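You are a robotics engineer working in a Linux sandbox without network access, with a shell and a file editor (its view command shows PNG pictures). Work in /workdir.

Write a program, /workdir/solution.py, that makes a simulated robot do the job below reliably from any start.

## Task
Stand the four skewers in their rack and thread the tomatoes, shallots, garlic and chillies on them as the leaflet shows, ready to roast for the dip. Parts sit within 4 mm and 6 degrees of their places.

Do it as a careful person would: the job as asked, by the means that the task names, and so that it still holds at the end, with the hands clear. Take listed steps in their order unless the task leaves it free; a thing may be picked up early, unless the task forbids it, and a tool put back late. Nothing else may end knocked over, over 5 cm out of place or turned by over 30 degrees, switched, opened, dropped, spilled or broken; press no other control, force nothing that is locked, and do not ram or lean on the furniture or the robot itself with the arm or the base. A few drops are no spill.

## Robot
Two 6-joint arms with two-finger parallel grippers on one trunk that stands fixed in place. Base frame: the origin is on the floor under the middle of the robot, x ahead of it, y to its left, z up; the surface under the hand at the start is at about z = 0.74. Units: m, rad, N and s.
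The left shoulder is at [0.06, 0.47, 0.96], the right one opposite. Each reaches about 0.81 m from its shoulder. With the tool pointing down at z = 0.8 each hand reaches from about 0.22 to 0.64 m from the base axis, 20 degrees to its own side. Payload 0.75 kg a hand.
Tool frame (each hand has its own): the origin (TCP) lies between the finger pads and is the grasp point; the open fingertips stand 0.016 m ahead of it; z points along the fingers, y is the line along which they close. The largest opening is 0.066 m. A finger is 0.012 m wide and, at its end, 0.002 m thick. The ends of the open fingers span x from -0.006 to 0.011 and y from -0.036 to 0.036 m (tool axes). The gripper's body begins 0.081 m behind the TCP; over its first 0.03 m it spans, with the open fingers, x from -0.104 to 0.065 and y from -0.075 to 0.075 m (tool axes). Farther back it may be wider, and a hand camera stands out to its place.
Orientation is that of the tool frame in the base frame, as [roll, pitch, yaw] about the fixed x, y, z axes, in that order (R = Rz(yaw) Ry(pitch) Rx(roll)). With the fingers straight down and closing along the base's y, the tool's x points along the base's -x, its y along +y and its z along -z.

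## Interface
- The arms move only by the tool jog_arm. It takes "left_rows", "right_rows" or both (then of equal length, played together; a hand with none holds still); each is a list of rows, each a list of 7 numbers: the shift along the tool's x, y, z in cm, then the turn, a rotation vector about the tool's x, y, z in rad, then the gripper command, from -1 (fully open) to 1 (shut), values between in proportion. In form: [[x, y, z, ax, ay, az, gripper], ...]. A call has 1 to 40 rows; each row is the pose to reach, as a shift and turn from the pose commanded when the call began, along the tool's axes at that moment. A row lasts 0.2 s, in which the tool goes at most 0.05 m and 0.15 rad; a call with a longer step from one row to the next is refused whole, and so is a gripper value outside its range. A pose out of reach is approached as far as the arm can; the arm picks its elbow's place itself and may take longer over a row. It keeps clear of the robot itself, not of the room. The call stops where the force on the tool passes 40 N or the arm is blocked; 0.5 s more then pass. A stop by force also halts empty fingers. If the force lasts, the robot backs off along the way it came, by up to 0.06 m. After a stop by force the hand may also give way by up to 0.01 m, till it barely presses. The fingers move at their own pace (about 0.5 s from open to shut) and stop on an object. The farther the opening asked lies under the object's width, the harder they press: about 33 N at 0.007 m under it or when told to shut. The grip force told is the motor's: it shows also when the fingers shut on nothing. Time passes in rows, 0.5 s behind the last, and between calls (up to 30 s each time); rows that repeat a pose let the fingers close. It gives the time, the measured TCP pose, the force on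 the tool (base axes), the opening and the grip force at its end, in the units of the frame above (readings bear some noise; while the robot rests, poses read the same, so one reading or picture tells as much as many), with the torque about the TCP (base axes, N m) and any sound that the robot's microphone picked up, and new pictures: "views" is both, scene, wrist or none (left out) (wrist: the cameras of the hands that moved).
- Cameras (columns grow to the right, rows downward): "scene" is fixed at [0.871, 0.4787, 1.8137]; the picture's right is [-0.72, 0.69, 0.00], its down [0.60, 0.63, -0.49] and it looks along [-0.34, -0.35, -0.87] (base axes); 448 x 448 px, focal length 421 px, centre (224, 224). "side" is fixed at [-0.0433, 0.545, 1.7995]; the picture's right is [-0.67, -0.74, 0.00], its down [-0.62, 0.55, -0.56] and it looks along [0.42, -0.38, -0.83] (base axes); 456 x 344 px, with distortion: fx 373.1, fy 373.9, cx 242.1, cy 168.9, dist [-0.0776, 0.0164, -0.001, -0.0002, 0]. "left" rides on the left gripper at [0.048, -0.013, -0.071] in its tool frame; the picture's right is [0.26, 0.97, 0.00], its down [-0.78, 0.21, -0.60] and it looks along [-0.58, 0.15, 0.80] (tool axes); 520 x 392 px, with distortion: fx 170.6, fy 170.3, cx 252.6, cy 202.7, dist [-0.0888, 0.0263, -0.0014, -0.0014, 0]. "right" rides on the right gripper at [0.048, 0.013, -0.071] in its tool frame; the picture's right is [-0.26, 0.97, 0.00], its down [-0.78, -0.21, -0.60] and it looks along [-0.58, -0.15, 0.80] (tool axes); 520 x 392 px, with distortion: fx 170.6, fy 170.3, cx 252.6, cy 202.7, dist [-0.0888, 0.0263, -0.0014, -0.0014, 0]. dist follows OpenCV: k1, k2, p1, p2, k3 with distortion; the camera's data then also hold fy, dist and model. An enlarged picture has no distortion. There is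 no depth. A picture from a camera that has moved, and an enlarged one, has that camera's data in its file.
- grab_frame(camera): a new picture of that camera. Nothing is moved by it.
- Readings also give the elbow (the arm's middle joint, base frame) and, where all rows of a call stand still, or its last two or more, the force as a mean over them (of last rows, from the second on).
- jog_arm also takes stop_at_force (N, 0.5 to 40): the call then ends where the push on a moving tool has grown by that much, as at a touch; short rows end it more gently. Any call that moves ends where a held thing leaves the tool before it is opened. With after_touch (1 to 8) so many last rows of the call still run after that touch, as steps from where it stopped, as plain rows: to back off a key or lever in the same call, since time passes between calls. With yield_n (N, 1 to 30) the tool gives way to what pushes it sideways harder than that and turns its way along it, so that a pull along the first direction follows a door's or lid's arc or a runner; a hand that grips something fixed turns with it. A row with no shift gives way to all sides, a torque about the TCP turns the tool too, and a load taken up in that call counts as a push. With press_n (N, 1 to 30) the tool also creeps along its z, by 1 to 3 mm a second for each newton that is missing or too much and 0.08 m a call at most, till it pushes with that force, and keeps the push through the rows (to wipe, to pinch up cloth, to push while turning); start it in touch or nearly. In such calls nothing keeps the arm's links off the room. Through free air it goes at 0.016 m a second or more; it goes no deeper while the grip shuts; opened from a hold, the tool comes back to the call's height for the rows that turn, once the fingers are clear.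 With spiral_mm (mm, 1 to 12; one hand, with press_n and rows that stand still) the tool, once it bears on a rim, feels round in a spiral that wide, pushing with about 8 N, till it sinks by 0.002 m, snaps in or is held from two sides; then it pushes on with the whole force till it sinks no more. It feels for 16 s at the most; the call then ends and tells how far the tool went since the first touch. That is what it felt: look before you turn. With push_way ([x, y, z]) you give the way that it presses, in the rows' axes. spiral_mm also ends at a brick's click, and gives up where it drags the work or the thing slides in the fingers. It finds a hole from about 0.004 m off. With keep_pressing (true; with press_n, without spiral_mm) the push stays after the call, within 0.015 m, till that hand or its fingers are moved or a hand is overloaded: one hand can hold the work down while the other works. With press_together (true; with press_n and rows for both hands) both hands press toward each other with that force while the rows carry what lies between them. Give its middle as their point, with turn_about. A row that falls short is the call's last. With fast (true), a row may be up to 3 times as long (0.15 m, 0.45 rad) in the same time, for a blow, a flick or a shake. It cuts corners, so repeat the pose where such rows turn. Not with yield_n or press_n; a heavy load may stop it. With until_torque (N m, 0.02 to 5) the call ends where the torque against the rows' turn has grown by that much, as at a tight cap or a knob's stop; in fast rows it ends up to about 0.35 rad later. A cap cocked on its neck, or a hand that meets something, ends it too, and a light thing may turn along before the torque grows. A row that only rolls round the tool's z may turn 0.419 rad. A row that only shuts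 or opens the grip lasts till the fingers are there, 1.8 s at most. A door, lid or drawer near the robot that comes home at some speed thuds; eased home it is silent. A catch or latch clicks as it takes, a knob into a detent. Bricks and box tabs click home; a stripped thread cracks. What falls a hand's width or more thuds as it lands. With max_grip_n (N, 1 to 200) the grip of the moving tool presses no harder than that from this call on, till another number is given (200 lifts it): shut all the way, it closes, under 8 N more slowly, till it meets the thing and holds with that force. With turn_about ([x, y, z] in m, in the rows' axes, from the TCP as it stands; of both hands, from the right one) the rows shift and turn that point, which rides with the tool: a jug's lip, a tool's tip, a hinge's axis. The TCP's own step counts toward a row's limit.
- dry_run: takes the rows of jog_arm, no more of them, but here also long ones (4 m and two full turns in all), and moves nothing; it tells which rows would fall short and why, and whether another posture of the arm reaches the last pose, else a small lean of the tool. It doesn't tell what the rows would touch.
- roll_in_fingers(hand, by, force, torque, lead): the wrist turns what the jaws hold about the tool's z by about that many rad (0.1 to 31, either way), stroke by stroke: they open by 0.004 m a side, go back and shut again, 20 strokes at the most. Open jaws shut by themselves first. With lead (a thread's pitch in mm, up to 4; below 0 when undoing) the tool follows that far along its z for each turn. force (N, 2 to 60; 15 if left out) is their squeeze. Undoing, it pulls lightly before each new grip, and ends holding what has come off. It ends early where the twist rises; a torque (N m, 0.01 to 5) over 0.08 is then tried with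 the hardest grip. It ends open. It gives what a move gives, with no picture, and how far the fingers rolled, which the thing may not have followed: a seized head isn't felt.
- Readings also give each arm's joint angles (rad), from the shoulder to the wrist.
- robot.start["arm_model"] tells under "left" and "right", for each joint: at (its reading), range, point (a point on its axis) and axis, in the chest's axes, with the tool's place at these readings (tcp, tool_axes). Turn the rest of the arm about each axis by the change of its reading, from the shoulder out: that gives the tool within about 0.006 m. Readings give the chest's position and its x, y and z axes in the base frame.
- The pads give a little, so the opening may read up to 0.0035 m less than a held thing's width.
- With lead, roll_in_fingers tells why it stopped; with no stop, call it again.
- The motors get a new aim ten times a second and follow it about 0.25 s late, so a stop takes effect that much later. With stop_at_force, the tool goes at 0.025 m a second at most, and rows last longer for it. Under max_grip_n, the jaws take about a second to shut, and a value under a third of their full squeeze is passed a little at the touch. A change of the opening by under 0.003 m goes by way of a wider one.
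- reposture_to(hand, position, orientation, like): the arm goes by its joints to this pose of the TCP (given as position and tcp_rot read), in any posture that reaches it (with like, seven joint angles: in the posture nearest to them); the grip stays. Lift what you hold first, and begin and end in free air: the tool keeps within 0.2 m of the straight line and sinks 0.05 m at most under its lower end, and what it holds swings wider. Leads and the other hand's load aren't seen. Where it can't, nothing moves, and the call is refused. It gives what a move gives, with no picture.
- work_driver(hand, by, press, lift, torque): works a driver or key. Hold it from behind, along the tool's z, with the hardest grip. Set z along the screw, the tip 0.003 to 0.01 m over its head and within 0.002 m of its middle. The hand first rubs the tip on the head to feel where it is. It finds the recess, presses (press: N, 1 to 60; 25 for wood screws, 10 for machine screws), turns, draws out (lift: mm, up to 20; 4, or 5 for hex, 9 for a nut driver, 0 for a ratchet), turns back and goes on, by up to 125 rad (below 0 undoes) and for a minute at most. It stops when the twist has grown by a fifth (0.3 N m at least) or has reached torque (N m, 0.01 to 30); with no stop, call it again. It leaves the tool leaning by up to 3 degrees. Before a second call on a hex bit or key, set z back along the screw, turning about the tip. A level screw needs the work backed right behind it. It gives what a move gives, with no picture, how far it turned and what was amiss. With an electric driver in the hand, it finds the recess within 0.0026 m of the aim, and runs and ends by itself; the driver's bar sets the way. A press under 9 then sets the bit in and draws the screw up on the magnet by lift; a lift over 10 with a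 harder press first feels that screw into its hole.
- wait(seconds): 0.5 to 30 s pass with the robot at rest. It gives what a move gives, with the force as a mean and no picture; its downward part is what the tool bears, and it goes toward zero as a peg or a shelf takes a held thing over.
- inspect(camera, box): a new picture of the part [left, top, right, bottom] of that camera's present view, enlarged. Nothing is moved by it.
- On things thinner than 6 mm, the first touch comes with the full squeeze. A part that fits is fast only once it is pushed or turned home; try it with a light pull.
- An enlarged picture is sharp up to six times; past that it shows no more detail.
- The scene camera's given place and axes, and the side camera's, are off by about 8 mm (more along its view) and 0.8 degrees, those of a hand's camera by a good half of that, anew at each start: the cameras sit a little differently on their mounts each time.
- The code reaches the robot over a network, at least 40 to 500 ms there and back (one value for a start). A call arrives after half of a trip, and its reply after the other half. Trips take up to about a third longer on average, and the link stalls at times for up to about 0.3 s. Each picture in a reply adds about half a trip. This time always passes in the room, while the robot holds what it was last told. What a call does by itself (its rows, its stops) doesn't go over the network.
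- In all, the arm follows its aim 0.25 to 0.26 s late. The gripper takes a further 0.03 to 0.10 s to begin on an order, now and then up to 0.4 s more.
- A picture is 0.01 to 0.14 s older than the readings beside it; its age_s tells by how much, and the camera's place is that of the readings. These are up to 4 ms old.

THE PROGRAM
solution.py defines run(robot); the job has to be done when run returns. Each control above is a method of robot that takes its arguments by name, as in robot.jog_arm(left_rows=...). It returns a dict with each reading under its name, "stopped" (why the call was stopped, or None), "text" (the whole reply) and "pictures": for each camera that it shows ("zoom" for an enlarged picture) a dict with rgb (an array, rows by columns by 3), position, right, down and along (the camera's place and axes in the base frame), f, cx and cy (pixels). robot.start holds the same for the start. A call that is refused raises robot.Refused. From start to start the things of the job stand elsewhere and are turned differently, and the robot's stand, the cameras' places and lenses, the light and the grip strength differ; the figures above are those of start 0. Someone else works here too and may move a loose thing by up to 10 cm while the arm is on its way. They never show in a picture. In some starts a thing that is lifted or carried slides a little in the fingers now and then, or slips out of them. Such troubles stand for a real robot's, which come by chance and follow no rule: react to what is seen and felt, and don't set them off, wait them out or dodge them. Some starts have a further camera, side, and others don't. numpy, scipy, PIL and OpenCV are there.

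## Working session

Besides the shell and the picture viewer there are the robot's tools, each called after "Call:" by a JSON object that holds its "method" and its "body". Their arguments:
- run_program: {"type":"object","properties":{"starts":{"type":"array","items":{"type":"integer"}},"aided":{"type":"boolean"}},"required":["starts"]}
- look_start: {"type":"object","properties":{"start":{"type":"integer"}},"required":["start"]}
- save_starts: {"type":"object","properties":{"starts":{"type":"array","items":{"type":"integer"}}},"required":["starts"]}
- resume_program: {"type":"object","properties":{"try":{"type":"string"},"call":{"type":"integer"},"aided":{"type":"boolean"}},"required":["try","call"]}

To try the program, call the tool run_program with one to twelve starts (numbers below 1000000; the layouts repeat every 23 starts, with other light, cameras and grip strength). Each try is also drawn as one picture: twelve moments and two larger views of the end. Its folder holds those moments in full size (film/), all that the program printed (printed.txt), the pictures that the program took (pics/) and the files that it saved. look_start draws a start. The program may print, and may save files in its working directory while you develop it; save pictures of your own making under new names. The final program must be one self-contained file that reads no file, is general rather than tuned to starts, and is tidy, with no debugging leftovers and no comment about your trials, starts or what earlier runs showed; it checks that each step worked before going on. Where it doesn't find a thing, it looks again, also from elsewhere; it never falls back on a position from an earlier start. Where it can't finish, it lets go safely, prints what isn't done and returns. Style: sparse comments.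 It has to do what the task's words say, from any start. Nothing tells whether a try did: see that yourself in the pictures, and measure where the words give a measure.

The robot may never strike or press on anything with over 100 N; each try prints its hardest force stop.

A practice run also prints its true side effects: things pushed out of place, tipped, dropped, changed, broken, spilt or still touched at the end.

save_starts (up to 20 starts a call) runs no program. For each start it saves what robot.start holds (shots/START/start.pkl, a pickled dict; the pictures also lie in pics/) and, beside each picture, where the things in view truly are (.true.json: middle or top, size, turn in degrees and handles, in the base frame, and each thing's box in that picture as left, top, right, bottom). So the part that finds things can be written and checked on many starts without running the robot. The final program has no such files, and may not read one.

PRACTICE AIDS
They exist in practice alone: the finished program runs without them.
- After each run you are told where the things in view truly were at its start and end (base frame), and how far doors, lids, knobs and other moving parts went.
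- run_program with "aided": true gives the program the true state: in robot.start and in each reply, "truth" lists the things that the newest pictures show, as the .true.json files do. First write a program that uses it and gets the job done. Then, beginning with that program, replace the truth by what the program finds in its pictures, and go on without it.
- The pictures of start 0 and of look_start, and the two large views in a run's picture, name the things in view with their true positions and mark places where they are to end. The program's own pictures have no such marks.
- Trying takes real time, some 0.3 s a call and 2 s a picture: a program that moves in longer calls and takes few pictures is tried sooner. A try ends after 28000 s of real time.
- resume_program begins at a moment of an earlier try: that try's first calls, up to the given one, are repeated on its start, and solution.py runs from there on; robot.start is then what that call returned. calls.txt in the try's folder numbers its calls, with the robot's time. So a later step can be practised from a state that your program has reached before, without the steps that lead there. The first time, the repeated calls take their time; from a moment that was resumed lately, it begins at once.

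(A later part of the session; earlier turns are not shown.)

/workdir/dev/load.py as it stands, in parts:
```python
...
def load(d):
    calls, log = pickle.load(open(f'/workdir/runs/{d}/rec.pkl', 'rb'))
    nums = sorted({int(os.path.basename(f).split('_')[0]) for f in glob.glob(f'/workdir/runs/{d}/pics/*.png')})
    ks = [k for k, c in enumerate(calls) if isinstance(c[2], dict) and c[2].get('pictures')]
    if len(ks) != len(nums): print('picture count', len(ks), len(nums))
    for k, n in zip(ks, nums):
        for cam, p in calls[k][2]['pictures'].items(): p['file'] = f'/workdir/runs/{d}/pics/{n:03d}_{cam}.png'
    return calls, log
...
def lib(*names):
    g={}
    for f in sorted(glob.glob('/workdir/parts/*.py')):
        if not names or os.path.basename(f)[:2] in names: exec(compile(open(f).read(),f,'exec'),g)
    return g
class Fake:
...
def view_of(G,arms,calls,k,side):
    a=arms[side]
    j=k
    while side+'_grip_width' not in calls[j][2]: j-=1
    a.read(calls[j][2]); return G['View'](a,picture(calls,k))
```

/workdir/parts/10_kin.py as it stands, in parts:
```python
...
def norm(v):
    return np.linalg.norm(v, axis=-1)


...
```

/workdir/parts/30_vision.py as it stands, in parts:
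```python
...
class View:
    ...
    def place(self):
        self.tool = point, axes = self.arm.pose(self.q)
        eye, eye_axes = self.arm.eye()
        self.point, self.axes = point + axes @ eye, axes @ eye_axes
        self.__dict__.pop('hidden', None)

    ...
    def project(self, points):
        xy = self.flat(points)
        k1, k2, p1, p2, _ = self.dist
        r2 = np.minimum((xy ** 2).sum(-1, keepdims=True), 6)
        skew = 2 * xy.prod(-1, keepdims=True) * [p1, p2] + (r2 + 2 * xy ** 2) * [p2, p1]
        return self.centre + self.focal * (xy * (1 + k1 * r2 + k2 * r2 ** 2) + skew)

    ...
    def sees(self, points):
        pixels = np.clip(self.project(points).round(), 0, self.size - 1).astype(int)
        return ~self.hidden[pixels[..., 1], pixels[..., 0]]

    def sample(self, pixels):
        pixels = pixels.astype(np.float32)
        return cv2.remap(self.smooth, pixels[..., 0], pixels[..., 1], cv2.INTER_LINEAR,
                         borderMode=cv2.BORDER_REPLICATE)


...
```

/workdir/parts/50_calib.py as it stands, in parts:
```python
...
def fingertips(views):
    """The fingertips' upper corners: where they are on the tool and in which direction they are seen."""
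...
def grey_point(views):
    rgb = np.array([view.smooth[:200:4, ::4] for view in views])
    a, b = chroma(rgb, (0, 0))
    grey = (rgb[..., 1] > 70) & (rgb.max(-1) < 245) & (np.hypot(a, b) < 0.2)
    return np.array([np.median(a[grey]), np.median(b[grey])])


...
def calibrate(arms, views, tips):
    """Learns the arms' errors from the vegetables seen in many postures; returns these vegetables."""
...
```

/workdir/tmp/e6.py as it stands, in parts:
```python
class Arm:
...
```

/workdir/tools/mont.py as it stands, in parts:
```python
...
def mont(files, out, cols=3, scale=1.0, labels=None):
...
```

```bash
cd /workdir && cat parts/30_vision.py parts/40_models.py; cut -c1-200 parts/41_shapes.py
```

```text
def picture_axes(picture):
    u, _, v = np.linalg.svd(np.c_[picture['right'], picture['down'], picture['along']])
    return u @ v


def ramp(x, low, high):
    return np.clip((x - low) / (high - low), 0, 1)


def chroma(rgb, white):
    """Redness and yellowness against grey."""
    logs = np.log(rgb + 10)
    return logs[..., 0] - logs[..., 1] - white[0], logs[..., 1] - logs[..., 2] - white[1]


def is_red(a, b, light):
    return ramp(a - np.maximum(b - 0.35, 0), 0.4, 0.75) * ramp(b, -0.13, -0.03)


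def is_purple(a, b, light):
    return ramp(a, 0.2, 0.42) * ramp(b, -0.03, -0.12)


def is_cream(a, b, light):
    return ramp(b, 0.05, 0.12) * ramp(b, 0.4, 0.28) * ramp(a, 0.3, 0.2) * ramp(a, -0.03, 0.03)


def is_wood(a, b, light):
    return ramp(b, 0.22, 0.38) * ramp(a, 0.75, 0.55) * ramp(a, 0.0, 0.12)


def is_brown(a, b, light):
    return ramp(a, 0.28, 0.42) * ramp(b, 0.2, 0.35)


def is_grey(a, b, light):
    return ramp(np.hypot(a, b), 0.25, 0.1)


def is_darker(a, b, light):
    low, high = light.min(-1, keepdims=True), light.max(-1, keepdims=True)
    return ramp(light, high + 1, low) * is_grey(a, b, light)


FINGER = np.array([[0.0065, 0, 0.0165], [-0.0065, 0, 0.0165], [0.0065, 0.003, 0.0165], [-0.0065, 0.003, 0.0165],
                   [0.013, 0, -0.052], [-0.021, 0, -0.052], [0.013, 0.040, -0.038], [-0.019, 0.040, -0.038],
                   [0.013, 0.040, -0.06], [-0.021, 0.040, -0.06], [0.013, 0, -0.06], [-0.021, 0, -0.06]])


def fingers(width):
    return [(FINGER + [0, width / 2, 0]) * [1, side, 1] for side in (1, -1)]


class View:
    """A picture of a hand camera with its calibrated place."""

    def __init__(self, arm, picture, q=None):
        self.arm, self.width = arm, arm.width
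        self.rgb = picture['rgb']
        self.size = np.array(self.rgb.shape[1::-1])
        self.focal = np.array([picture['f'], picture.get('fy', picture['f'])])
        self.centre = np.array([picture['cx'], picture['cy']]) - 0.5
        self.dist = np.array(picture.get('dist', np.zeros(5)), float)
        if q is None:
            axes = picture_axes(picture) @ arm.mount[1].T
            q = inverse(picture['position'] - axes @ arm.mount[0] - arm.base, axes)
        self.q = q
        self.place()

    def place(self):
        self.tool = point, axes = self.arm.pose(self.q)
        eye, eye_axes = self.arm.eye()
        self.point, self.axes = point + axes @ eye, axes @ eye_axes
        self.__dict__.pop('hidden', None)

    @cached_property
    def smooth(self):
        return cv2.GaussianBlur(self.rgb.astype(np.float32), (0, 0), 0.6 if self.focal[0] < 300 else 1.0)

    @cached_property
    def hidden(self):
        """Mask of the fingers and the picture's border."""
        mask = np.zeros(self.size[::-1], np.uint8)
        for finger in fingers(self.width):
            corners = self.tool[0] + finger @ self.tool[1].T
            outline = self.project(silhouette(self, corners, 80)[0])
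            cv2.fillPoly(mask, [np.clip(outline, -3000, 3000).round().astype(np.int32)], 1)
        reach = 2 * int(self.focal[0] / 130 + 1) + 1
        mask = cv2.dilate(mask, np.ones((reach, reach), np.uint8))
        mask[:2] = mask[-2:] = mask[:, :2] = mask[:, -2:] = 1
        return mask > 0

    def flat(self, points):
        local = (points - self.point) @ self.axes
        return np.clip(local[..., :2] / np.maximum(local[..., 2:], 0.002), -20, 20)

    def project(self, points):
        xy = self.flat(points)
        k1, k2, p1, p2, _ = self.dist
        r2 = np.minimum((xy ** 2).sum(-1, keepdims=True), 6)
        skew = 2 * xy.prod(-1, keepdims=True) * [p1, p2] + (r2 + 2 * xy ** 2) * [p2, p1]
        return self.centre + self.focal * (xy * (1 + k1 * r2 + k2 * r2 ** 2) + skew)

    def rays(self, pixels):
        """Directions in the camera frame."""
        seen = ((np.asarray(pixels, float) - self.centre) / self.focal).reshape(-1, 1, 2)
        xy = cv2.undistortPointsIter(seen, np.eye(3), self.dist, None, None, (cv2.TERM_CRITERIA_COUNT, 25, 0))
        return unit(np.c_[xy[:, 0], np.ones(len(xy))])

    def at_height(self, rays, z):
        world = rays @ self.axes.T
        return self.point + world * ((z - self.point[2]) / np.minimum(world[..., 2], -1e-3))[..., None]

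    def sees(self, points):
        pixels = np.clip(self.project(points).round(), 0, self.size - 1).astype(int)
        return ~self.hidden[pixels[..., 1], pixels[..., 0]]

    def sample(self, pixels):
        pixels = pixels.astype(np.float32)
        return cv2.remap(self.smooth, pixels[..., 0], pixels[..., 1], cv2.INTER_LINEAR,
                         borderMode=cv2.BORDER_REPLICATE)


def silhouette(view, points, count):
    """Points along the outline of a convex body, and the outline's direction there."""
    flat = view.flat(points)
    ring = cv2.convexHull(flat.astype(np.float32), returnPoints=False)[:, 0]
    ring = np.r_[ring, ring[0]]
    length = np.r_[0, np.cumsum(norm(np.diff(flat[ring], axis=0)))]
    at = (np.arange(count) + 0.5) / count * length[-1]
    k = np.clip(np.searchsorted(length, at) - 1, 0, len(ring) - 2)
    t = ((at - length[k]) / (length[k + 1] - length[k] + 1e-12))[:, None]
    first, second = points[ring[k]], points[ring[k + 1]]
    near, far = (np.maximum((p - view.point) @ view.axes[:, 2:], 0.002) for p in (first, second))
    t = t * near / (t * near + (1 - t) * far)
    return first + t * (second - first), (second - first) / (norm(second - first)[:, None] + 1e-12)


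def find_edges(view, pixels, normals, reach, colour):
    """Offsets and strengths of the likeliest edges across an outline."""
    inset = 2 if view.focal[0] < 300 else 3
    steps = np.arange(-reach - inset, reach + inset + 1)
    rgb = view.sample(pixels[:, None] + normals[:, None] * steps[:, None])
    light = rgb.mean(-1)
    channels = np.stack([light, 1.2 * (rgb[..., 0] - rgb[..., 1]), 1.8 * (rgb[..., 1] - rgb[..., 2])], -1)
    slope = norm(np.gradient(channels, axis=1))
    before, here, after = (slope[:, inset + k:len(steps) - inset + k] for k in (-1, 0, 1))
    contrast = here / (light[:, inset:-inset] + 25)
    strength = contrast / (contrast + 0.02) * (here >= before) * (here > after)
    if colour:
        like = colour(*chroma(rgb, view.arm.white), light)
        strength *= (0.1 + 0.9 * like[:, :-2 * inset]) * (1 - 0.55 * like[:, 2 * inset:])
    offsets = steps[inset:-inset] + 0.5 * (before - after) / np.minimum(before + after - 2 * here, -1e-6)
    best = np.argsort(-strength, axis=1)[:, :5]
    return np.take_along_axis(offsets, best, 1), np.take_along_axis(strength, best, 1)


Part = namedtuple('Part', 'points colour count')
Fit = namedtuple('Fit', 'point axes score count spread')


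def measure(views, parts, point, axes, sigma):
    """Edges near a model's outline: their offsets in metres and how these change with the pose."""
    found = []
    for view in views:
        for part in parts:
            points, along = silhouette(view, point + part.points @ axes.T, part.count)
            keep = view.sees(points)
            if keep.sum() < 2:
                continue
            points, along = points[keep], along[keep]
            pixels = view.project(points)
            flow = np.stack([view.project(points + 1e-5 * e) - pixels for e in np.eye(3)], -1) / 1e-5
            tangent = np.einsum('kij,kj->ki', flow, along)
            normals = tangent[:, ::-1] * [1, -1] / (norm(tangent)[:, None] + 1e-9)
            push = np.einsum('ki,kij->kj', normals, flow)
            pixel = 1 / (norm(push) + 1e-9)
            jacobian = np.c_[push, np.cross(points - point, push)] * pixel[:, None]
            reach = int(np.clip((2.5 * norm(jacobian * sigma) / pixel).max() + 3, 4, 90))
            offsets, strengths = find_edges(view, pixels, normals, reach, part.colour)
            found.append((jacobian, offsets * pixel[:, None], strengths, np.maximum(0.7 * pixel, 0.0003)))
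    return [np.concatenate(column) for column in zip(*found)]


def fit(views, parts, point, axes, sigma, rounds=3):
    """Fits a model's outline to the pictures. sigma: how far each of the six pose values may be off."""
    sigma = np.asarray(sigma, float)
    trials = np.random.default_rng(0).normal(size=(400, 6))
    trials[0] = 0
    total, search = np.zeros(6), sigma
    result = Fit(point, axes, 0.0, 0, sigma)
    for turn in range(rounds):
        edges = measure(views, parts, result.point, result.axes, search)
        if not edges or len(edges[0]) < 8:
            return Fit(point, axes, 0.0, 0, sigma)
        jacobian, offsets, strengths, noise = edges
        step, scale, loose = np.zeros(6), 1.0, norm(jacobian * search)
        for _ in range(3 if turn < rounds - 1 else 0):
            steps = step + trials * search * scale
            gaps = (steps @ jacobian.T)[..., None] - offsets
            width = (noise + 0.25 * scale * loose)[:, None]
            scores = (strengths / (1 + (gaps / width) ** 2)).max(-1).mean(-1)
            step = steps[np.argmax(scores - 0.004 * (((total + steps) / sigma) ** 2).sum(-1))]
            scale *= 0.4
        for widen in (2.5, 2, 1.5, 1, 1):
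            gaps = offsets - (jacobian @ step)[:, None]
            match = strengths / (1 + (gaps / (widen * noise[:, None])) ** 2) ** 2
            pick = np.arange(len(gaps)), match.argmax(1)
            weight = match[pick] / noise ** 2
            normal = (jacobian.T * weight) @ jacobian + np.diag(1 / sigma ** 2)
            step = np.linalg.solve(normal, (jacobian.T * weight) @ offsets[pick] - total / sigma ** 2)
        total += step
        score = (ramp(strengths, 0.1, 0.35) * (np.abs(gaps) < 1.5 * noise[:, None])).max(1).mean()
        result = Fit(result.point + step[:3], expm(step[3:]) @ result.axes, score, len(gaps),
                     np.sqrt(np.diag(np.linalg.inv(normal))))
        search = 0.3 * search
    return result


def blobs(view, colour):
    """Patches of a colour: direction, angular radius, length over width and yellowness of each."""
    a, b = chroma(view.smooth, view.arm.white)
    mask = ((colour(a, b, None) > 0.5) & (view.smooth.max(-1) > 45) & ~view.hidden).astype(np.uint8)
    mask = cv2.morphologyEx(mask, cv2.MORPH_CLOSE, np.ones((3, 3), np.uint8))
    edge = cv2.dilate(view.hidden.astype(np.uint8), np.ones((3, 3), np.uint8))
    found = []
    for outline in cv2.findContours(mask, cv2.RETR_EXTERNAL, cv2.CHAIN_APPROX_NONE)[0]:
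        outline = outline[:, 0]
        if len(outline) < 10 or edge[outline[:, 1], outline[:, 0]].any():
            continue
        rays = view.rays(outline)
        middle = unit(rays.mean(0))
        across = unit(np.cross(middle, [0, 1, 0]))
        plane = np.array([across, np.cross(middle, across)])
        flat = (rays @ plane.T / (rays @ middle)[:, None]).astype(np.float32)
        m = cv2.moments(cv2.convexHull(flat) * 1000)
        if m['m00'] < 1:
            continue
        low, high = np.linalg.eigvalsh([[m['mu20'], m['mu11']], [m['mu11'], m['mu02']]])
        ray = unit(middle + np.array([m['m10'], m['m01']]) / m['m00'] / 1000 @ plane)
        found.append((ray, np.sqrt(m['m00'] / np.pi) / 1000, np.sqrt(high / max(low, 1e-9)),
                      np.median(b[outline[:, 1], outline[:, 0]])))
    return found


TABLE = 0.740
PLATE = 0.005


def circle(radius, z, count=24):
    return radius * heading(np.arange(count) * 2 * np.pi / count) + z * UP


def globe(a, b, c, half):
    levels = np.linspace(-1, 1, 11) * np.arcsin(min(half / c, 1))
    return np.concatenate([circle(np.cos(t), np.sin(t), 28) * [a, b, c] for t in levels])


def loft(xs, ys, widths, heights, half):
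    ring = circle(1, 0, 20)[:, [2, 0, 1]]
    points = np.concatenate([ring * [0, w, h] + [x, y, 0] for x, y, w, h in zip(xs, ys, widths, heights)])
    return np.c_[points[:, :2], np.clip(points[:, 2], -half, half)]


class Kind:
    """A vegetable. Its points are in mm from the middle of its hole; period is that of its heading."""

    def __init__(self, name, colour, period, patch, slender, points):
        self.name, self.colour, self.period = name, colour, period
        self.patch, self.slender = patch, slender
        self.points = points / 1000
        self.half = self.points[:, 2].max()
        self.reach = norm(self.points[:, :2]).max()
        self.body = Part(self.points, colour, 60)
        self.mouth = Part(circle(0.0047, self.half), None, 20)


TOMATO = Kind('tomato', is_red, 0, (14.5, 22.5), (1, 1.3), globe(20, 20, 19.7, 16.5))
SHALLOT = Kind('shallot', is_purple, np.pi, (9, 16), (1, 1.5), globe(15.45, 14, 15.3, 13.5))
GARLIC = Kind('garlic', is_cream, 2 * np.pi, (7.5, 13.5), (1, 2.1), loft(
    [-16.7, -15.3, -12.9, -9.8, -6.1, -2.1, 2.1, 6.2, 9.9, 13.0, 15.3, 16.7],
    [3.9, 3.3, 2.3, 1.4, 0.4, 0.1, -0.2, 0.5, 1.0, 2.0, 3.1, 3.8],
    [2.0, 4.4, 6.6, 8.3, 9.3, 10.1, 9.8, 8.9, 6.1, 4.0, 2.2, 0.9],
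    [2.4, 5.1, 7.5, 9.8, 11.4, 12.5, 12.8, 10.4, 7.3, 4.8, 2.7, 1.2], 8.5))
CHILLI = Kind('chilli', is_red, 2 * np.pi, (8, 15.5), (1.45, 4.6), loft(
    [-27.3, -24.9, -21.0, -16.0, -9.7, -3.0, 4.0, 10.9, 17.0, 22.3, 26.2, 28.6],
    [3.4, 3.4, 2.5, 1.5, 0.5, 0.0, 0.0, 0.2, 1.1, 1.9, 2.8, 3.3],
    [1.8, 3.9, 5.5, 6.6, 7.4, 7.9, 7.9, 6.8, 4.9, 3.0, 1.5, 0.5],
    [3.9, 5.7, 7.6, 9.8, 11.3, 12.5, 13.0, 10.3, 6.6, 4.3, 2.0, 0.5], 8.0))
KINDS = TOMATO, SHALLOT, GARLIC, CHILLI
```

```bash
cd /workdir && cat parts/50_calib.py; cat dev/load.py dev/rec.py; cat tmp/t2.py
```

```text
Sighting = namedtuple('Sighting', 'view kind ray noise')
ERROR_SIZES = np.r_[[0.025] * 6, [0.005] * 3, [0.004] * 3, [0.007] * 3]


def on_table(point):
    return 0.2 < point[0] < 0.83 and -0.62 < point[1] < 0.8


def sightings(view, kinds=KINDS):
    found = []
    for colour in dict.fromkeys(kind.colour for kind in kinds):
        for ray, radius, slender, yellow in blobs(view, colour):
            for kind in kinds:
                point = view.at_height(ray, TABLE + kind.half + PLATE / 2)
                far = norm(point - view.point)
                if (kind.colour is colour and far < 0.75 and on_table(point)
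                        and kind.patch[0] < 1000 * radius * far < kind.patch[1]
                        and kind.slender[0] <= slender < kind.slender[1]):
                    found.append(Sighting(view, kind, ray, 0.001 + 0.002 * far + 0.1 * kind.reach * (kind.period > 4)))
    return found


def ground(sighting):
    return sighting.view.at_height(sighting.ray, TABLE + sighting.kind.half + PLATE / 2)


def cluster(seen, points, radius):
    """Groups the sightings of one thing, nearest views first."""
    groups = []
    for k in np.argsort([norm(p - s.view.point) for s, p in zip(seen, points)]):
        s, point = seen[k], points[k]
        gaps = [norm(np.mean(points[g[:4]], 0) - point)
                if seen[g[0]].kind is s.kind and all(seen[j].view is not s.view for j in g) else 1
                for g in groups]
        if gaps and min(gaps) < radius * max(1, norm(point - s.view.point) / 0.35):
            groups[np.argmin(gaps)].append(k)
        else:
            groups.append([k])
    return [[seen[k] for k in g] for g in groups if len(g) >= 3]


def adjust(arms, groups, tips):
    """Bundle adjustment of the arms' errors and the things' places; returns the places and misfits."""
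    seen = [s for g in groups for s in g]
    thing = np.repeat(np.arange(len(groups)), [len(g) for g in groups])
    rays, noise = np.array([s.ray for s in seen]), np.array([s.noise for s in seen])
    joints = np.array([s.view.q for s in seen])
    mine = [np.array([s.view.arm is arm for s in seen]) for arm in arms]
    start = np.array([np.median([ground(s) for s in g], 0) for g in groups])
    leeway = np.array([0.05, 0.05, 0.004])

    def misfits(x):
        places = start + x[15 * len(arms):].reshape(-1, 3) * leeway
        local, extra = np.zeros(rays.shape), []
        for k, arm in enumerate(arms):
            arm.errors = x[15 * k:15 * k + 15] * ERROR_SIZES
            point, axes = arm.pose(joints[mine[k]])
            eye, eye_axes = arm.eye()
            local[mine[k]] = (np.einsum('ki,kij->kj', places[thing[mine[k]]] - point, axes) - eye) @ eye_axes
            for corner, ray in tips[arm]:
                extra.extend(np.cross((corner - eye) @ eye_axes, ray) / 0.0002)
        return places, np.cross(local, rays), extra

    def residuals(x):
        _, gaps, extra = misfits(x)
        gaps = gaps / noise[:, None]
        size = norm(gaps)[:, None] + 1e-9
        return np.r_[(gaps * np.sqrt(4 * np.log1p(size ** 2 / 4)) / size).ravel(), extra, x]

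    first = np.r_[np.concatenate([arm.errors / ERROR_SIZES for arm in arms]), np.zeros(start.size)]
    places, gaps, _ = misfits(least_squares(residuals, first, ftol=1e-4, max_nfev=25).x)
    for view in {s.view for s in seen}:
        view.place()
    return places, norm(gaps)


def fingertips(views):
    """The fingertips' upper corners: where they are on the tool and in which direction they are seen."""
    view = views[0]
    light = cv2.GaussianBlur(np.max([v.rgb.max(-1) for v in views], 0).astype(np.float32), (0, 0), 0.7)
    dark = (light < np.mean(np.percentile(light, [3, 40]))).astype(np.uint8)
    dark = cv2.morphologyEx(dark, cv2.MORPH_OPEN, np.ones((2, 2), np.uint8), anchor=(0, 0))
    pixels = np.argwhere(dark)[:, ::-1]
    found = []
    for side in (1, -1):
        corner = FINGERTIP + [0, side * view.width / 2, 0]
        expected, outward = view.project(view.tool[0] + np.array([corner, corner + [0.004, -0.002 * side, 0]])
                                         @ view.tool[1].T)
        near = pixels[norm(pixels - expected) < 0.2 * view.focal[0]]
        if len(near) > 50:
            height = near @ unit(outward - expected)
            found.append((corner, view.rays(near[height > height.max() - 1].mean(0))[0]))
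    return found


def grey_point(views):
    rgb = np.array([view.smooth[:200:4, ::4] for view in views])
    a, b = chroma(rgb, (0, 0))
    grey = (rgb[..., 1] > 70) & (rgb.max(-1) < 245) & (np.hypot(a, b) < 0.2)
    return np.array([np.median(a[grey]), np.median(b[grey])])


def fit_piece(views, kind, point, yaw, sigma):
    """Best fit of an upright vegetable; tries all headings if yaw is None."""
    parts = [kind.body]
    if yaw is None and kind.period:
        starts = np.arange(0, kind.period, np.pi / 4)
        fits = [fit(views, parts, point, rot(2, a), np.r_[sigma[:5], 0.25], 2) for a in starts]
        best = max(fits, key=lambda f: f.score)
        return fit(views, parts, best.point, best.axes, np.r_[sigma[:5], 0.1])
    return fit(views, parts, point, rot(2, yaw or 0.0), sigma)


def calibrate(arms, views, tips):
    """Learns the arms' errors from the vegetables seen in many postures; returns these vegetables."""
    seen = {arm: [s for view in views[arm] for s in sightings(view)] for arm in arms}
    maps = []
    for arm in arms:
        for radius in (0.03, 0.02, 0.01):
            groups = cluster(seen[arm], np.array([ground(s) for s in seen[arm]]), radius)
            if len(groups) < 4:
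                raise Trouble('too few vegetables seen to check the arms by')
            places, _ = adjust([arm], groups, tips)
        maps.append([(g[0].kind, p) for g, p in zip(groups, places)])
    shifts = np.array([p - o for kind, p in maps[0] for other, o in maps[1] if kind is other and norm(p - o) < 0.1])
    shift = shifts[np.argmax(np.exp(-(norm(shifts - shifts[:, None]) / 0.015) ** 2).sum(1))]
    both = seen[arms[0]] + seen[arms[1]]
    for radius in (0.018, 0.008):
        points = np.array([ground(s) + shift * (s.view.arm is arms[1]) for s in both])
        groups, shift = cluster(both, points, radius), 0
        places, _ = adjust(arms, groups, tips)
    exact = []
    for group, place in zip(groups, places):
        kind = group[0].kind
        near = sorted(group, key=lambda s: norm(s.view.point - place))[:5]
        whole = fit_piece([s.view for s in near], kind, place, None, [0.003] * 3 + [0.01] * 3)
        rays = []
        for s in group:
            own = fit([s.view], [kind.body], whole.point, whole.axes, [0.0015] * 3 + [0.002] * 3, 2)
            local = (own.point - s.view.point) @ s.view.axes
            if own.score > 0.7 and own.count > 50:
                rays.append(Sighting(s.view, kind, unit(local), 0.00015 + 0.0006 * norm(local)))
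        if len(rays) >= 2:
            exact.append((rays, whole.axes))
    places, gaps = adjust(arms, [rays for rays, _ in exact], tips)
    return [(rays[0].kind, place, axes) for (rays, axes), place in zip(exact, places)], gaps
import pickle, cv2, numpy as np, glob, os
np.set_printoptions(precision=4, suppress=True, linewidth=200)
def load(d):
    calls, log = pickle.load(open(f'/workdir/runs/{d}/rec.pkl', 'rb'))
    nums = sorted({int(os.path.basename(f).split('_')[0]) for f in glob.glob(f'/workdir/runs/{d}/pics/*.png')})
    ks = [k for k, c in enumerate(calls) if isinstance(c[2], dict) and c[2].get('pictures')]
    if len(ks) != len(nums): print('picture count', len(ks), len(nums))
    for k, n in zip(ks, nums):
        for cam, p in calls[k][2]['pictures'].items(): p['file'] = f'/workdir/runs/{d}/pics/{n:03d}_{cam}.png'
    return calls, log
def picture(calls, k, cam=None):
    ps = calls[k][2]['pictures']; cam = cam or list(ps)[0]
    p = dict(ps[cam]); p['rgb'] = cv2.imread(p['file'])[..., ::-1].copy(); return p
def lib(*names):
    g={}
    for f in sorted(glob.glob('/workdir/parts/*.py')):
        if not names or os.path.basename(f)[:2] in names: exec(compile(open(f).read(),f,'exec'),g)
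    return g
class Fake:
    def __init__(s,calls):
        s.start=dict(calls[0][2]); s.start['pictures']={c:picture(calls,0,c) for c in ('left','right')}
def view_of(G,arms,calls,k,side):
    a=arms[side]
    j=k
    while side+'_grip_width' not in calls[j][2]: j-=1
    a.read(calls[j][2]); return G['View'](a,picture(calls,k))


# ---- dev only ----
import pickle as _pk, traceback as _tb
LOG = []
def _strip(r):
    if not isinstance(r, dict): return r
    o = dict(r)
    if o.get('pictures'): o['pictures'] = {k: {a: b for a, b in v.items() if a != 'rgb'} for k, v in o['pictures'].items()}
    return o
class _Rec:
    def __init__(s, robot):
        s._r = robot; s.start = robot.start; s.Refused = robot.Refused; s.calls = [('start', {}, _strip(robot.start))]
    def __getattr__(s, name):
        f = getattr(s._r, name)
        def g(**kw):
            try: r = f(**kw)
            except s.Refused as e:
                s.calls.append((name, kw, 'refused: %s' % e)); raise
            s.calls.append((name, kw, _strip(r))); return r
        return g
_run = run
_REC = [None]
def run(robot):
    rec = _REC[0] = _Rec(robot)
    try: _run(rec)
    except Exception: print(_tb.format_exc()[-1500:])
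    finally: _pk.dump((rec.calls, LOG), open('rec.pkl', 'wb'))
import sys,time; sys.path.insert(0,'dev'); sys.path.insert(0,'tools'); from load import *; from mont import mont
G=lib(); globals().update(G)
def setup(s,usetips=True):
    calls,log=load(f'011_start{s}'); rb=Fake(calls); arms={h:Arm(rb,h) for h in('left','right')}; T=rb.start['truth']
    views={};tips={}
    for h,a in arms.items():
        views[a]=[view_of(G,arms,calls,l[2],h) for l in log if l[1]=='survey' and l[0]==h]; a.white=grey_point(views[a])
        tips[a]=fingertips([view_of(G,arms,calls,l[2],h) for l in log if l[1]=='fing' and l[0]==h])
    things,gaps=calibrate(list(arms.values()),views,tips if usetips else {a:[] for a in tips})
    return calls,log,arms,T,views,tips,things,gaps
def align(things,T):
    A=[];B=[];K=[]
    for k,p,ax in things:
        t=min(T,key=lambda t:norm(p-t['centre']))
        if norm(p-t['centre'])<0.035 and k.name in t['name'] and k.name!='garlic': A.append(p); B.append([*t['centre'][:2],t['foot_top_z'][0]+k.half])
    A=np.array(A);B=np.array(B)
    f=least_squares(lambda x:((B@rot(2,x[3]).T+x[:3])-A).ravel()*1000,np.zeros(4),loss='soft_l1',f_scale=0.5); return f.x,f.fun.reshape(-1,3)
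if __name__=='__main__':
  for s in (0,2,3,5,8,12,14,18):
    t0=time.time(); calls,log,arms,T,views,tips,things,gaps=setup(s,len(sys.argv)<2)
    x,e=align(things,T)
    print(s,'%.1fs'%(time.time()-t0),[sum(t[0] is k for t in things) for k in KINDS],len(gaps),'gap',np.round(np.percentile(gaps,[50,90])*1000,2),'align',np.round(x*1000,1),'rms',np.round(e.std(0),2))
    for a in arms.values():
        eye,ax=a.eye(); r=[ax@ray for c,ray in tips[a]]
        f=least_squares(lambda x:np.r_[np.cross(np.array([x[0],0.033,x[1]])-eye,r[0]),np.cross(np.array([x[0],-0.033,x[1]])-eye,r[1])]*1000,[0,0.01])
        print('   ',a.side,np.round(np.degrees(a.errors[:6]),1),np.round(a.errors[6:12]*1000,1),np.round(np.degrees(a.errors[12:]),1),'tip',np.round(f.x*1000,1),'%.2f'%norm(f.fun))
```

View /workdir/start0/pics/000_scene.png

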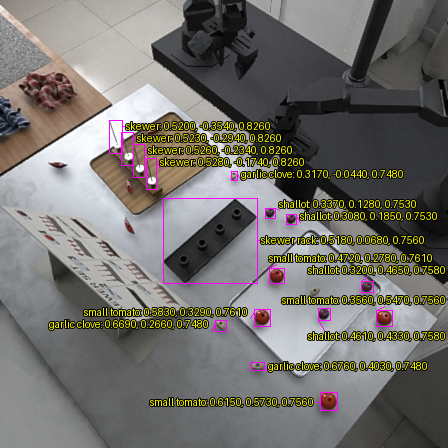

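```bash
cd /workdir && cat tmp/e6.py; cat tools/mont.py; ls shots | head -30; ls runs/011_start0 runs/011_start0/pics | head -100; nproc; free -g
```

```text
class Arm:
    def __init__(s, robot, side):
        s.robot=robot; s.side=side; s.base=np.array(robot.start['arm_model'][side]['point'][1])+robot.start['chest position']
        s.read(robot.start); s.sent=s.q.copy(); s.g=-1.0
        s.sign=np.array([-1 if side=='left' else 1]+[1]*5)
    def read(s,r):
        s.r=r; s.q=inverse(np.array(r[s.side+'_position'])-s.base, Rotation.from_euler('xyz',r[s.side+'_tcp_rot']).as_matrix())
    def sync(s,dz=0.01):
        p,R=forward(s.q); p=p+[0,0,dz]
        r=s.robot.reposture_to(hand=s.side,position=[float(v) for v in p+s.base],orientation=[float(v) for v in Rotation.from_matrix(R).as_euler('xyz')],like=list(s.r[s.side+'_joint angles']))
        s.sent=inverse(p,R); s.read(r); return r
    def ok(s,q): return np.all(q>JOINT_MIN+JOINT_SPARE*0.5) and np.all(q<JOINT_MAX-JOINT_SPARE*0.5)
    def ik(s,p,R): return inverse(np.array(p)-s.base,R)
    def goq(s,q,tag='',step=0.04,hold=0,g=None,**kw):
        if g is not None: s.g=float(g)
        for n in range(1,41):
            qs=s.sent+np.linspace(0,1,n+1)[:,None]*(q-s.sent); P,R=forward(qs)
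            if norm(np.diff(P,axis=0)).max()<step and norm(logm(np.swapaxes(R[:-1],1,2)@R[1:])).max()<0.14: break
        rows=np.c_[(P[1:]-P[0])@R[0]*100,logm(R[0].T@R[1:]),np.full(n,s.g)].tolist(); rows+=[rows[-1]]*hold
        r=s.robot.jog_arm(**{s.side+'_rows':rows},**kw); prev=s.q; s.read(r); s.sent=q.copy()
        LOG.append((s.side,tag,len(_REC[0].calls)-1,q.copy(),prev,s.q.copy(),r['stopped']))
        if r['stopped']: print(tag,r['stopped']); s.sent=s.q.copy()
        return r
    def go(s,p,R,tag='',**kw):
        q=s.ik(p,R)
        if not s.ok(q): print('unreach',tag); return None
        return s.goq(q,tag,**kw)
def project(pic,P):
    d=np.asarray(P,float)-pic['position']
    x=d@pic['right']/(d@pic['along']); y=d@pic['down']/(d@pic['along'])
    k1,k2,p1,p2,k3=pic['dist']; r2=x*x+y*y; s=1+k1*r2+k2*r2*r2
    return np.array([pic['cx']+pic['f']*x*s,pic['cy']+pic['fy']*y*s])
def zoom(A,u,v,k,tag):
    w=260/k; h=196/k; u=np.clip(u,w+1,519-w); v=np.clip(v,h+1,391-h)
    A.robot.inspect(camera=A.side,box=[int(u-w),int(v-h),int(u+w),int(v+h)]); LOG.append((A.side,tag,len(_REC[0].calls)-1))
SURVEY={'left':[(0.33,0.42,1.05,0,5,0),(0.42,0.55,0.98,25,15,15),(0.56,0.47,0.97,-20,5,-15),(0.58,0.30,0.99,20,0,0),(0.46,0.30,0.90,-75,20,0),(0.36,0.28,0.92,40,25,-10),(0.30,0.16,1.0,-10,-5,20),(0.40,0.06,1.0,-60,0,0),(0.55,0.12,1.02,-25,25,-15),(0.47,0.17,0.97,70,0,-15),(0.30,0.03,1.05,-100,15,0),(0.36,0.2,1.1,-30,10,0)],
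 'right':[(0.33,-0.42,1.05,0,5,0),(0.42,-0.55,1.0,30,15,-15),(0.56,-0.42,1.02,20,5,15),(0.56,-0.25,1.03,70,10,0),(0.36,-0.28,1.0,-10,15,15),(0.30,-0.16,1.0,10,-5,-20),(0.40,-0.06,1.0,70,0,0),(0.52,-0.05,1.02,45,30,15),(0.33,0.04,0.97,100,20,0),(0.42,0.10,1.0,60,35,-10),(0.28,0.0,0.93,20,15,20),(0.36,-0.1,1.1,40,15,0)]}
def run(robot):
    L,R=Arm(robot,'left'),Arm(robot,'right'); T=robot.start.get('truth',[])
    print(L.sync()['text'][:600]); R.sync()
    park=lambda A:A.go([0.25,0.47 if A is L else -0.47,1.08],tool_axes(0,0),'park')
    pics=[]
    for A,B in ((L,R),(R,L)):
        park(B)
        for k,(x,y,z,a,t,l) in enumerate(SURVEY[A.side]):
            r=A.go([x,y,z],tool_axes(rad(a),rad(t),rad(l)),'survey',hold=1,views='wrist')
            if r and A is R: pics.append(r['pictures']['right'])
            if r and k%3==0: zoom(A,255,180,3,'fing')
        for g in (-0.3,0.4,1,-1):
            A.goq(A.sent,'grip',g=g,hold=2,views='wrist')
    if not T: return
    CH=[]
    for pic in pics:
        im=pic['rgb'].astype(float); m=((im[...,0]-im[...,1]*1.7>12)&(im[...,1]<im[...,2]*1.5+8)).astype(np.uint8)
        n,lab,st,ce=cv2.connectedComponentsWithStats(m)
        for i in range(1,n):
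            if st[i,4]<60: continue
            x=cv2.undistortPoints(ce[i][None,None],np.array([[pic['f'],0,pic['cx']],[0,pic['fy'],pic['cy']],[0,0,1]]),np.array(pic['dist']))[0,0]
            d=pic['right']*x[0]+pic['down']*x[1]+pic['along']; P=pic['position']+d*(0.75-pic['position'][2])/d[2]
            if d[2]<0 and 0.2<P[0]<0.76 and min(norm(P[:2]-t['centre'][:2]) for t in T if t['name'] in('small tomato','shallot'))>0.05 and P[1]<0.2: CH.append(P)
    G=[]
    for P in CH:
        for g in G:
            if norm(np.mean(g,0)-P)<0.05: g.append(P); break
        else: G.append([P])
    G=sorted([np.median(g,0) for g in G if len(g)>2],key=lambda p:p[0]); print(np.round(G,3))
    def closeups(A,P,tag,k):
        P=np.array(P); ra=np.arctan2(*(P-A.base)[1::-1])
        for da,t in ((0,-18),(0,10),(0,35),(60,25),(-60,25),(110,25),(-110,25),(60,-10)):
            Rt=tool_axes(ra+rad(da),rad(t)); p=P-Rt[:,2]*0.085+[0,0,0.02]
            if not A.ok(A.ik(p,Rt)): continue
            r=A.go(p,Rt,tag+'_full',hold=1,views='wrist'); zoom(A,*project(r['pictures'][A.side],P),k,tag)
        A.go(P*[1,1,0]+[-0.05,0,1.0],tool_axes(ra,0.2),'up')
    for P in [g for g in G if g[0]<0.42][:2]:
        A=R if P[1]<0.03 else L
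        park(L if A is R else R); A.go([0.3,P[1],1.0],tool_axes(0,0),'up'); closeups(A,P,'chilli',3.5)
    park(R)
    for n in ('shallot','garlic clove','small tomato'):
        P=min([t['centre'] for t in T if t['name']==n],key=lambda c:norm(np.array(c)-L.base))
        L.go([P[0]-0.05,P[1],1.0],tool_axes(0,0),'up'); closeups(L,P,n,4.5)
    for A in (L,R):
        park(L if A is R else R); s=1 if A is L else -1
        for p,a,t in (([0.35,0.25*s,1.0],-30*s,5),([0.47,0.05*s,1.0],-40*s,25),([0.25,0.05*s,0.97],-70*s,0)):
            q=A.ik(p,tool_axes(rad(a),rad(t))); A.goq(q,'fr')
            for sg in (np.array([1,1,-1,1,-1,1]),-np.array([1,1,-1,1,-1,1])):
                A.goq(q-sg*0.07,'fr'); A.goq(q,'fr'); A.goq(q,'fr_hold',hold=3)
                for d in (0.003,0.006,0.012): A.goq(q+sg*d,'fr_small')
import sys, cv2, numpy as np
def mont(files, out, cols=3, scale=1.0, labels=None):
    ims=[cv2.imread(f) if isinstance(f,str) else f for f in files]
    ims=[cv2.resize(i,None,fx=scale,fy=scale,interpolation=cv2.INTER_CUBIC if scale>1 else cv2.INTER_AREA) for i in ims]
    h=max(i.shape[0] for i in ims); w=max(i.shape[1] for i in ims)
    rows=(len(ims)+cols-1)//cols
    M=np.zeros((rows*h,cols*w,3),np.uint8)
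    for k,i in enumerate(ims):
        r,c=divmod(k,cols); M[r*h:r*h+i.shape[0],c*w:c*w+i.shape[1]]=i
        lab = labels[k] if labels else ('/'.join(files[k].split('/')[-3:]).replace('/pics','') if isinstance(files[k],str) else str(k))
        cv2.putText(M,lab,(c*w+3,r*h+12),0,0.4,(0,255,255),1)
    cv2.imwrite(out,M)
if __name__=='__main__':
    mont(sys.argv[4:],sys.argv[1],int(sys.argv[2]),float(sys.argv[3]))
0
1
10
11
12
13
14
15
16
17
18
19
2
3
4
5
6
7
8
9
runs/011_start0:
calls.txt
film
film.png
pics
printed.txt
rec.pkl
solution.py

runs/011_start0/pics:
000_left.json
000_left.png
000_right.json
000_right.png
000_scene.json
000_scene.png
000_side.json
000_side.png
004_left.json
004_left.png
006_zoom.json
006_zoom.png
007_left.json
007_left.png
008_left.json
008_left.png
009_left.json
009_left.png
011_zoom.json
011_zoom.png
012_left.json
012_left.png
013_left.json
013_left.png
015_left.json
015_left.png
016_zoom.json
016_zoom.png
017_left.json
017_left.png
019_left.json
019_left.png
020_left.json
020_left.png
022_zoom.json
022_zoom.png
023_left.json
023_left.png
025_left.json
025_left.png
026_left.json
026_left.png
027_left.json
027_left.png
029_left.json
029_left.png
030_left.json
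030_left.png
033_right.json
033_right.png
034_zoom.json
034_zoom.png
035_right.json
035_right.png
036_right.json
036_right.png
038_right.json
038_right.png
039_zoom.json
039_zoom.png
040_right.json
040_right.png
042_right.json
042_right.png
043_right.json
043_right.png
044_zoom.json
044_zoom.png
046_right.json
046_right.png
047_right.json
047_right.png
048_right.json
048_right.png
050_zoom.json
050_zoom.png
051_right.json
051_right.png
052_right.json
052_right.png
053_right.json
053_right.png
055_right.json
055_right.png
056_right.json
056_right.png
057_right.json
057_right.png
061_right.json
061_right.png
2
               total        used        free      shared  buff/cache   available
Mem:               3           0           3           0           0           3
Swap:              0           0           0
```

```bash
cd /workdir && cat > tmp/cache.py <<'EOF'
import sys,os,pickle; sys.path.insert(0,'tmp'); sys.path.insert(0,'dev'); sys.path.insert(0,'tools')
from load import *; from mont import mont
G=lib(); globals().update(G)
def cached(s):
    calls,log=load(f'011_start{s}'); rb=Fake(calls); arms={h:Arm(rb,h) for h in('left','right')}; T=rb.start['truth']
    f=f'tmp/cal_{s}.pkl'
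    views={}
    for h,a in arms.items():
        views[a]=[view_of(G,arms,calls,l[2],h) for l in log if l[1]=='survey' and l[0]==h]; a.white=grey_point(views[a])
    if not os.path.exists(f):
        tips={a:fingertips([view_of(G,arms,calls,l[2],h) for l in log if l[1]=='fing' and l[0]==h]) for h,a in arms.items()}
        things,gaps=calibrate(list(arms.values()),views,tips)
        pickle.dump(({h:a.errors for h,a in arms.items()},[(k.name,p,ax) for k,p,ax in things]),open(f,'wb'))
    E,th=pickle.load(open(f,'rb'))
    for h,a in arms.items():
        a.errors=E[h]
        for v in views[a]: v.place()
    return calls,log,arms,T,[v for a in arms.values() for v in views[a]],[([k for k in KINDS if k.name==n][0],p,ax) for n,p,ax in th]
STARTS=(0,2,3,5,8,12,14,18)
EOF
cat > tmp/t4.py <<'EOF'
import sys; sys.path.insert(0,'tmp'); from cache import *
ims=[]
for s in STARTS:
    calls,log,arms,T,views,things=cached(s)
    X,Y=np.meshgrid(np.arange(0.85,0.15,-0.002),np.arange(0.8,-0.6,-0.002),indexing='ij')
    P=np.stack([X,Y,X*0+TABLE+0.003],-1)
    acc=np.zeros(X.shape+(3,)); W=np.zeros(X.shape)
    for v in views:
        d=norm(P-v.point); w=v.sees(P)*((P-v.point)@v.axes[:,2]>0.05)*(v.point[2]-TABLE)**2/d**8
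        acc+=v.sample(v.project(P))*w[...,None]; W+=w
    ims.append((acc/(W[...,None]+1e-9)).astype(np.uint8)[...,::-1].copy())
mont(ims,'tmp/a.png',2,1.0,[str(s) for s in STARTS])
EOF
time python tmp/t4.py
```

```text
real	1m2.773s
user	1m42.562s
sys	0m2.465s
```

View /workdir/tmp/a.png

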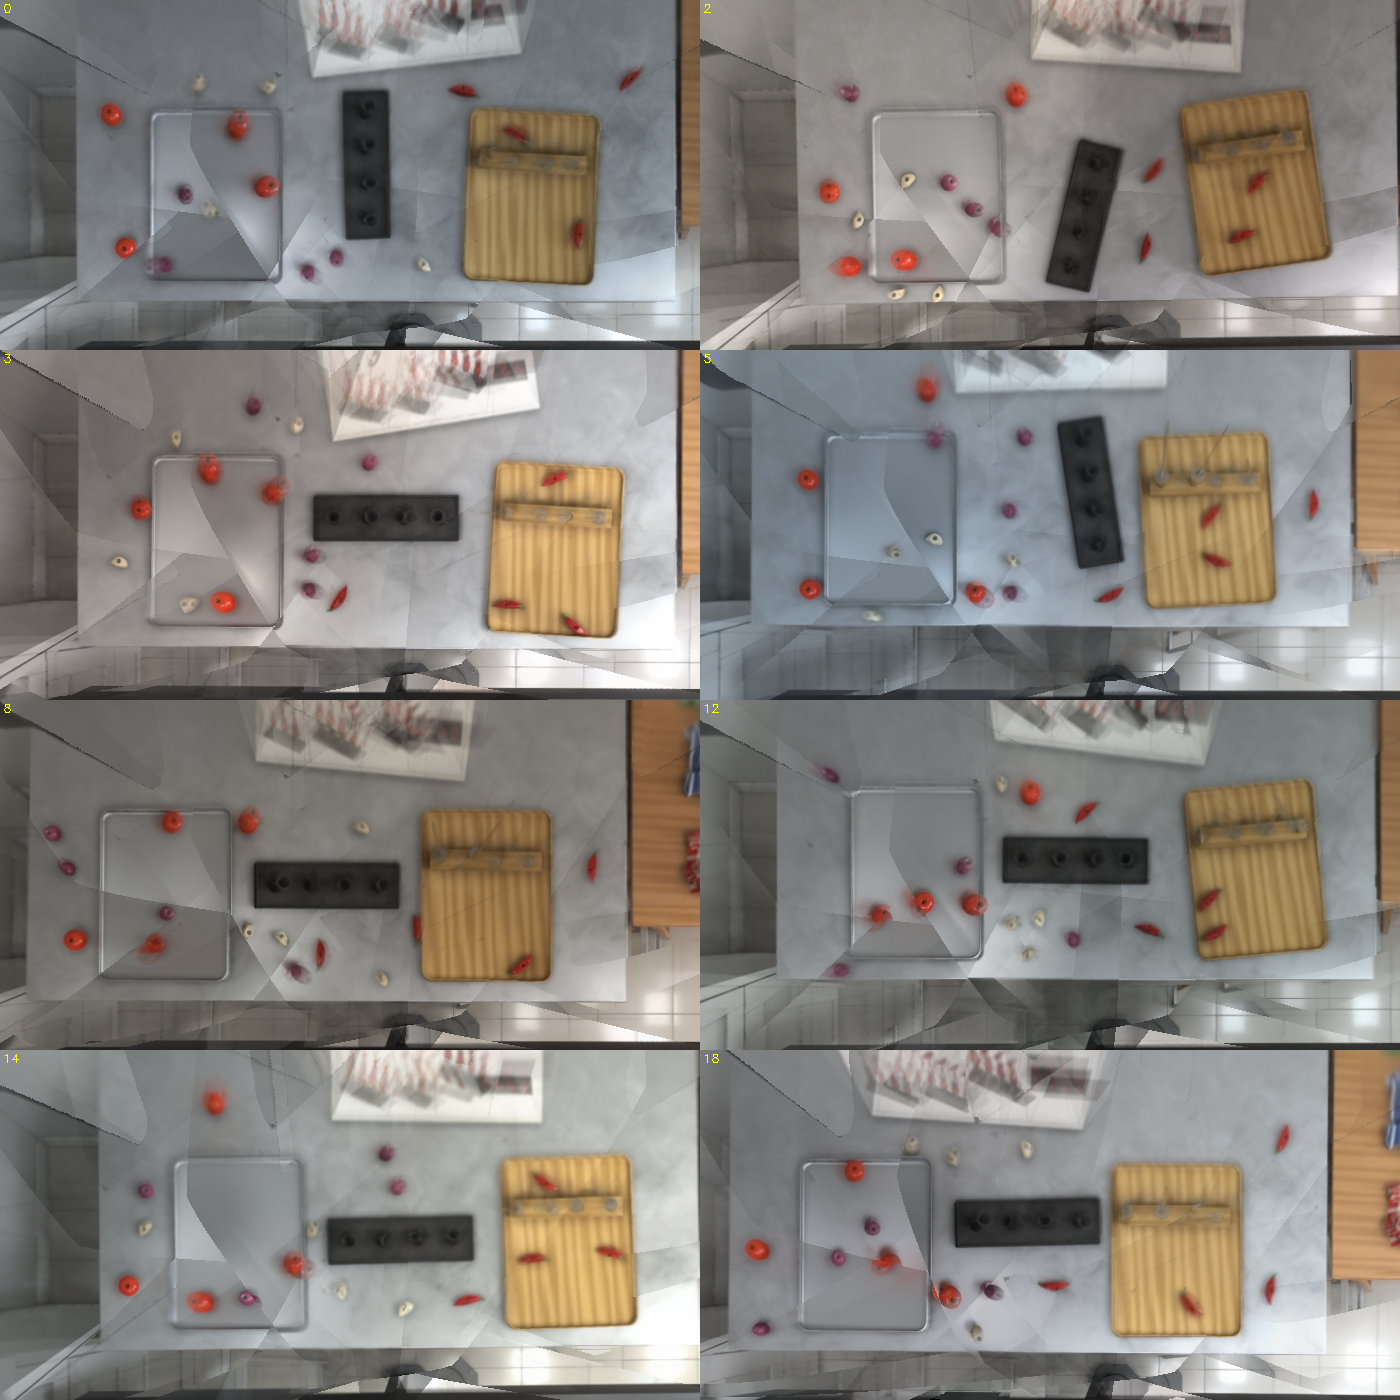

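```bash
cd /workdir && ls runs/010_start9/pics/*.png | tr '\n' ' ' | sed 's/runs\/010_start9\/pics\///g'; cat runs/010_start9/calls.txt | cut -c1-120 | head -70; python - <<'EOF'
import json
t=json.load(open('shots/0/pics/000_scene.true.json')) if False else None
import glob
f=glob.glob('shots/0/**/*scene.true.json',recursive=True)[0]
t=json.load(open(f)); t=t if isinstance(t,list) else t.get('things',t)
for x in t[:7]: print(x)
EOF
```

```text
000_left.png 000_right.png 000_scene.png 000_side.png 001_left.png 002_zoom.png 003_left.png 004_zoom.png 005_left.png 007_zoom.png 008_left.png 009_zoom.png 010_right.png 011_zoom.png 012_right.png 014_zoom.png 015_right.png 016_zoom.png 017_right.png 018_zoom.png 021_left.png 022_zoom.png 023_left.png 025_zoom.png 026_left.png 027_zoom.png 028_left.png 030_zoom.png 031_left.png 032_zoom.png 033_left.png 035_zoom.png 036_left.png 037_zoom.png 038_left.png 040_zoom.png 041_left.png 042_zoom.png 043_left.png 045_zoom.png 046_left.png 047_zoom.png 048_left.png 050_zoom.png 051_left.png 052_zoom.png 053_left.png 055_zoom.png 056_left.png 057_zoom.png 058_left.png 060_zoom.png 061_left.png 062_zoom.png 065_right.png 066_zoom.png 067_right.png 069_zoom.png 070_right.png 071_zoom.png 072_right.png 074_zoom.png 075_right.png 076_zoom.png 077_right.png 078_zoom.png 080_right.png 081_zoom.png 082_right.png 083_zoom.png 084_right.png 086_zoom.png 087_right.png 088_zoom.png 089_right.png 091_zoom.png 1 1.2 s jog_arm
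2 1.6 s inspect
3 3.2 s jog_arm
4 3.5 s inspect
5 5.1 s jog_arm
6 5.4 s inspect
7 7.3 s jog_arm
8 7.6 s inspect
9 9.0 s jog_arm
10 9.3 s inspect
11 10.9 s jog_arm
12 11.3 s inspect
13 12.9 s jog_arm
14 13.2 s inspect
15 15.0 s jog_arm
16 15.3 s inspect
17 18.1 s jog_arm
18 20.9 s jog_arm
19 21.2 s inspect
20 23.7 s jog_arm
21 24.0 s inspect
22 27.2 s jog_arm
23 27.5 s inspect
24 30.9 s jog_arm
25 31.3 s inspect
26 34.5 s jog_arm
27 34.8 s inspect
28 37.2 s jog_arm
29 37.5 s inspect
30 39.8 s jog_arm
31 40.1 s inspect
32 44.9 s jog_arm
33 45.2 s inspect
34 47.9 s jog_arm
35 48.2 s inspect
36 50.7 s jog_arm
37 51.0 s inspect
38 54.3 s jog_arm
39 54.6 s inspect
40 60.0 s jog_arm
41 60.3 s inspect
42 63.1 s jog_arm
43 63.4 s inspect
44 65.7 s jog_arm
45 66.0 s inspect
46 68.3 s jog_arm
47 68.6 s inspect
48 71.0 s jog_arm
49 71.3 s inspect
50 73.9 s jog_arm
51 74.2 s inspect
52 76.2 s jog_arm
53 78.8 s jog_arm
54 79.1 s inspect
55 81.7 s jog_arm
56 82.0 s inspect
57 84.6 s jog_arm
58 85.0 s inspect
59 87.6 s jog_arm
60 87.9 s inspect
61 90.3 s jog_arm
62 90.6 s inspect
63 92.5 s jog_arm
64 92.8 s inspect
65 93.9 s jog_arm
66 94.2 s inspect
67 96.2 s jog_arm
68 96.5 s inspect
69 98.5 s jog_arm
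70 98.8 s inspect
{'name': 'skewer rack', 'centre': [0.518, 0.068, 0.756], 'size': [0.29, 0.09, 0.032], 'yaw': 1.0, 'tilt': 0, 'foot_top_z': [0.74, 0.772], 'box': [163, 198, 257, 283]}
{'name': 'skewer', 'centre': [0.528, -0.174, 0.826], 'size': [0.024, 0.024, 0.162], 'yaw': -93.0, 'tilt': 0, 'foot_top_z': [0.745, 0.907], 'box': [146, 158, 156, 189]}
{'name': 'skewer', 'centre': [0.526, -0.234, 0.826], 'size': [0.024, 0.024, 0.162], 'yaw': -93.0, 'tilt': 0, 'foot_top_z': [0.745, 0.907], 'box': [133, 144, 144, 177]}
{'name': 'skewer', 'centre': [0.523, -0.294, 0.826], 'size': [0.024, 0.024, 0.162], 'yaw': -93.0, 'tilt': 0, 'foot_top_z': [0.745, 0.907], 'box': [121, 132, 133, 165]}
{'name': 'skewer', 'centre': [0.52, -0.354, 0.826], 'size': [0.024, 0.024, 0.162], 'yaw': -93.0, 'tilt': 0, 'foot_top_z': [0.745, 0.907], 'box': [109, 120, 122, 153]}
{'name': 'small tomato', 'centre': [0.356, 0.547, 0.756], 'size': [0.04, 0.04, 0.033], 'yaw': 93.0, 'tilt': 0, 'foot_top_z': [0.74, 0.773], 'box': [376, 310, 392, 326]}
{'name': 'small tomato', 'centre': [0.615, 0.573, 0.756], 'size': [0.04, 0.04, 0.033], 'yaw': -161.0, 'tilt': 0, 'foot_top_z': [0.74, 0.773], 'box': [320, 392, 337, 410]}
```

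```bash
cd /workdir/runs/010_start9/pics && python ../../../tools/mont.py ../../../tmp/a.png 3 1.0 022_zoom.png 025_zoom.png 027_zoom.png 070_right.png 071_zoom.png 074_zoom.png 076_zoom.png 081_zoom.png 086_zoom.png 088_zoom.png 089_right.png 091_zoom.png
```

```text
(no output)
```

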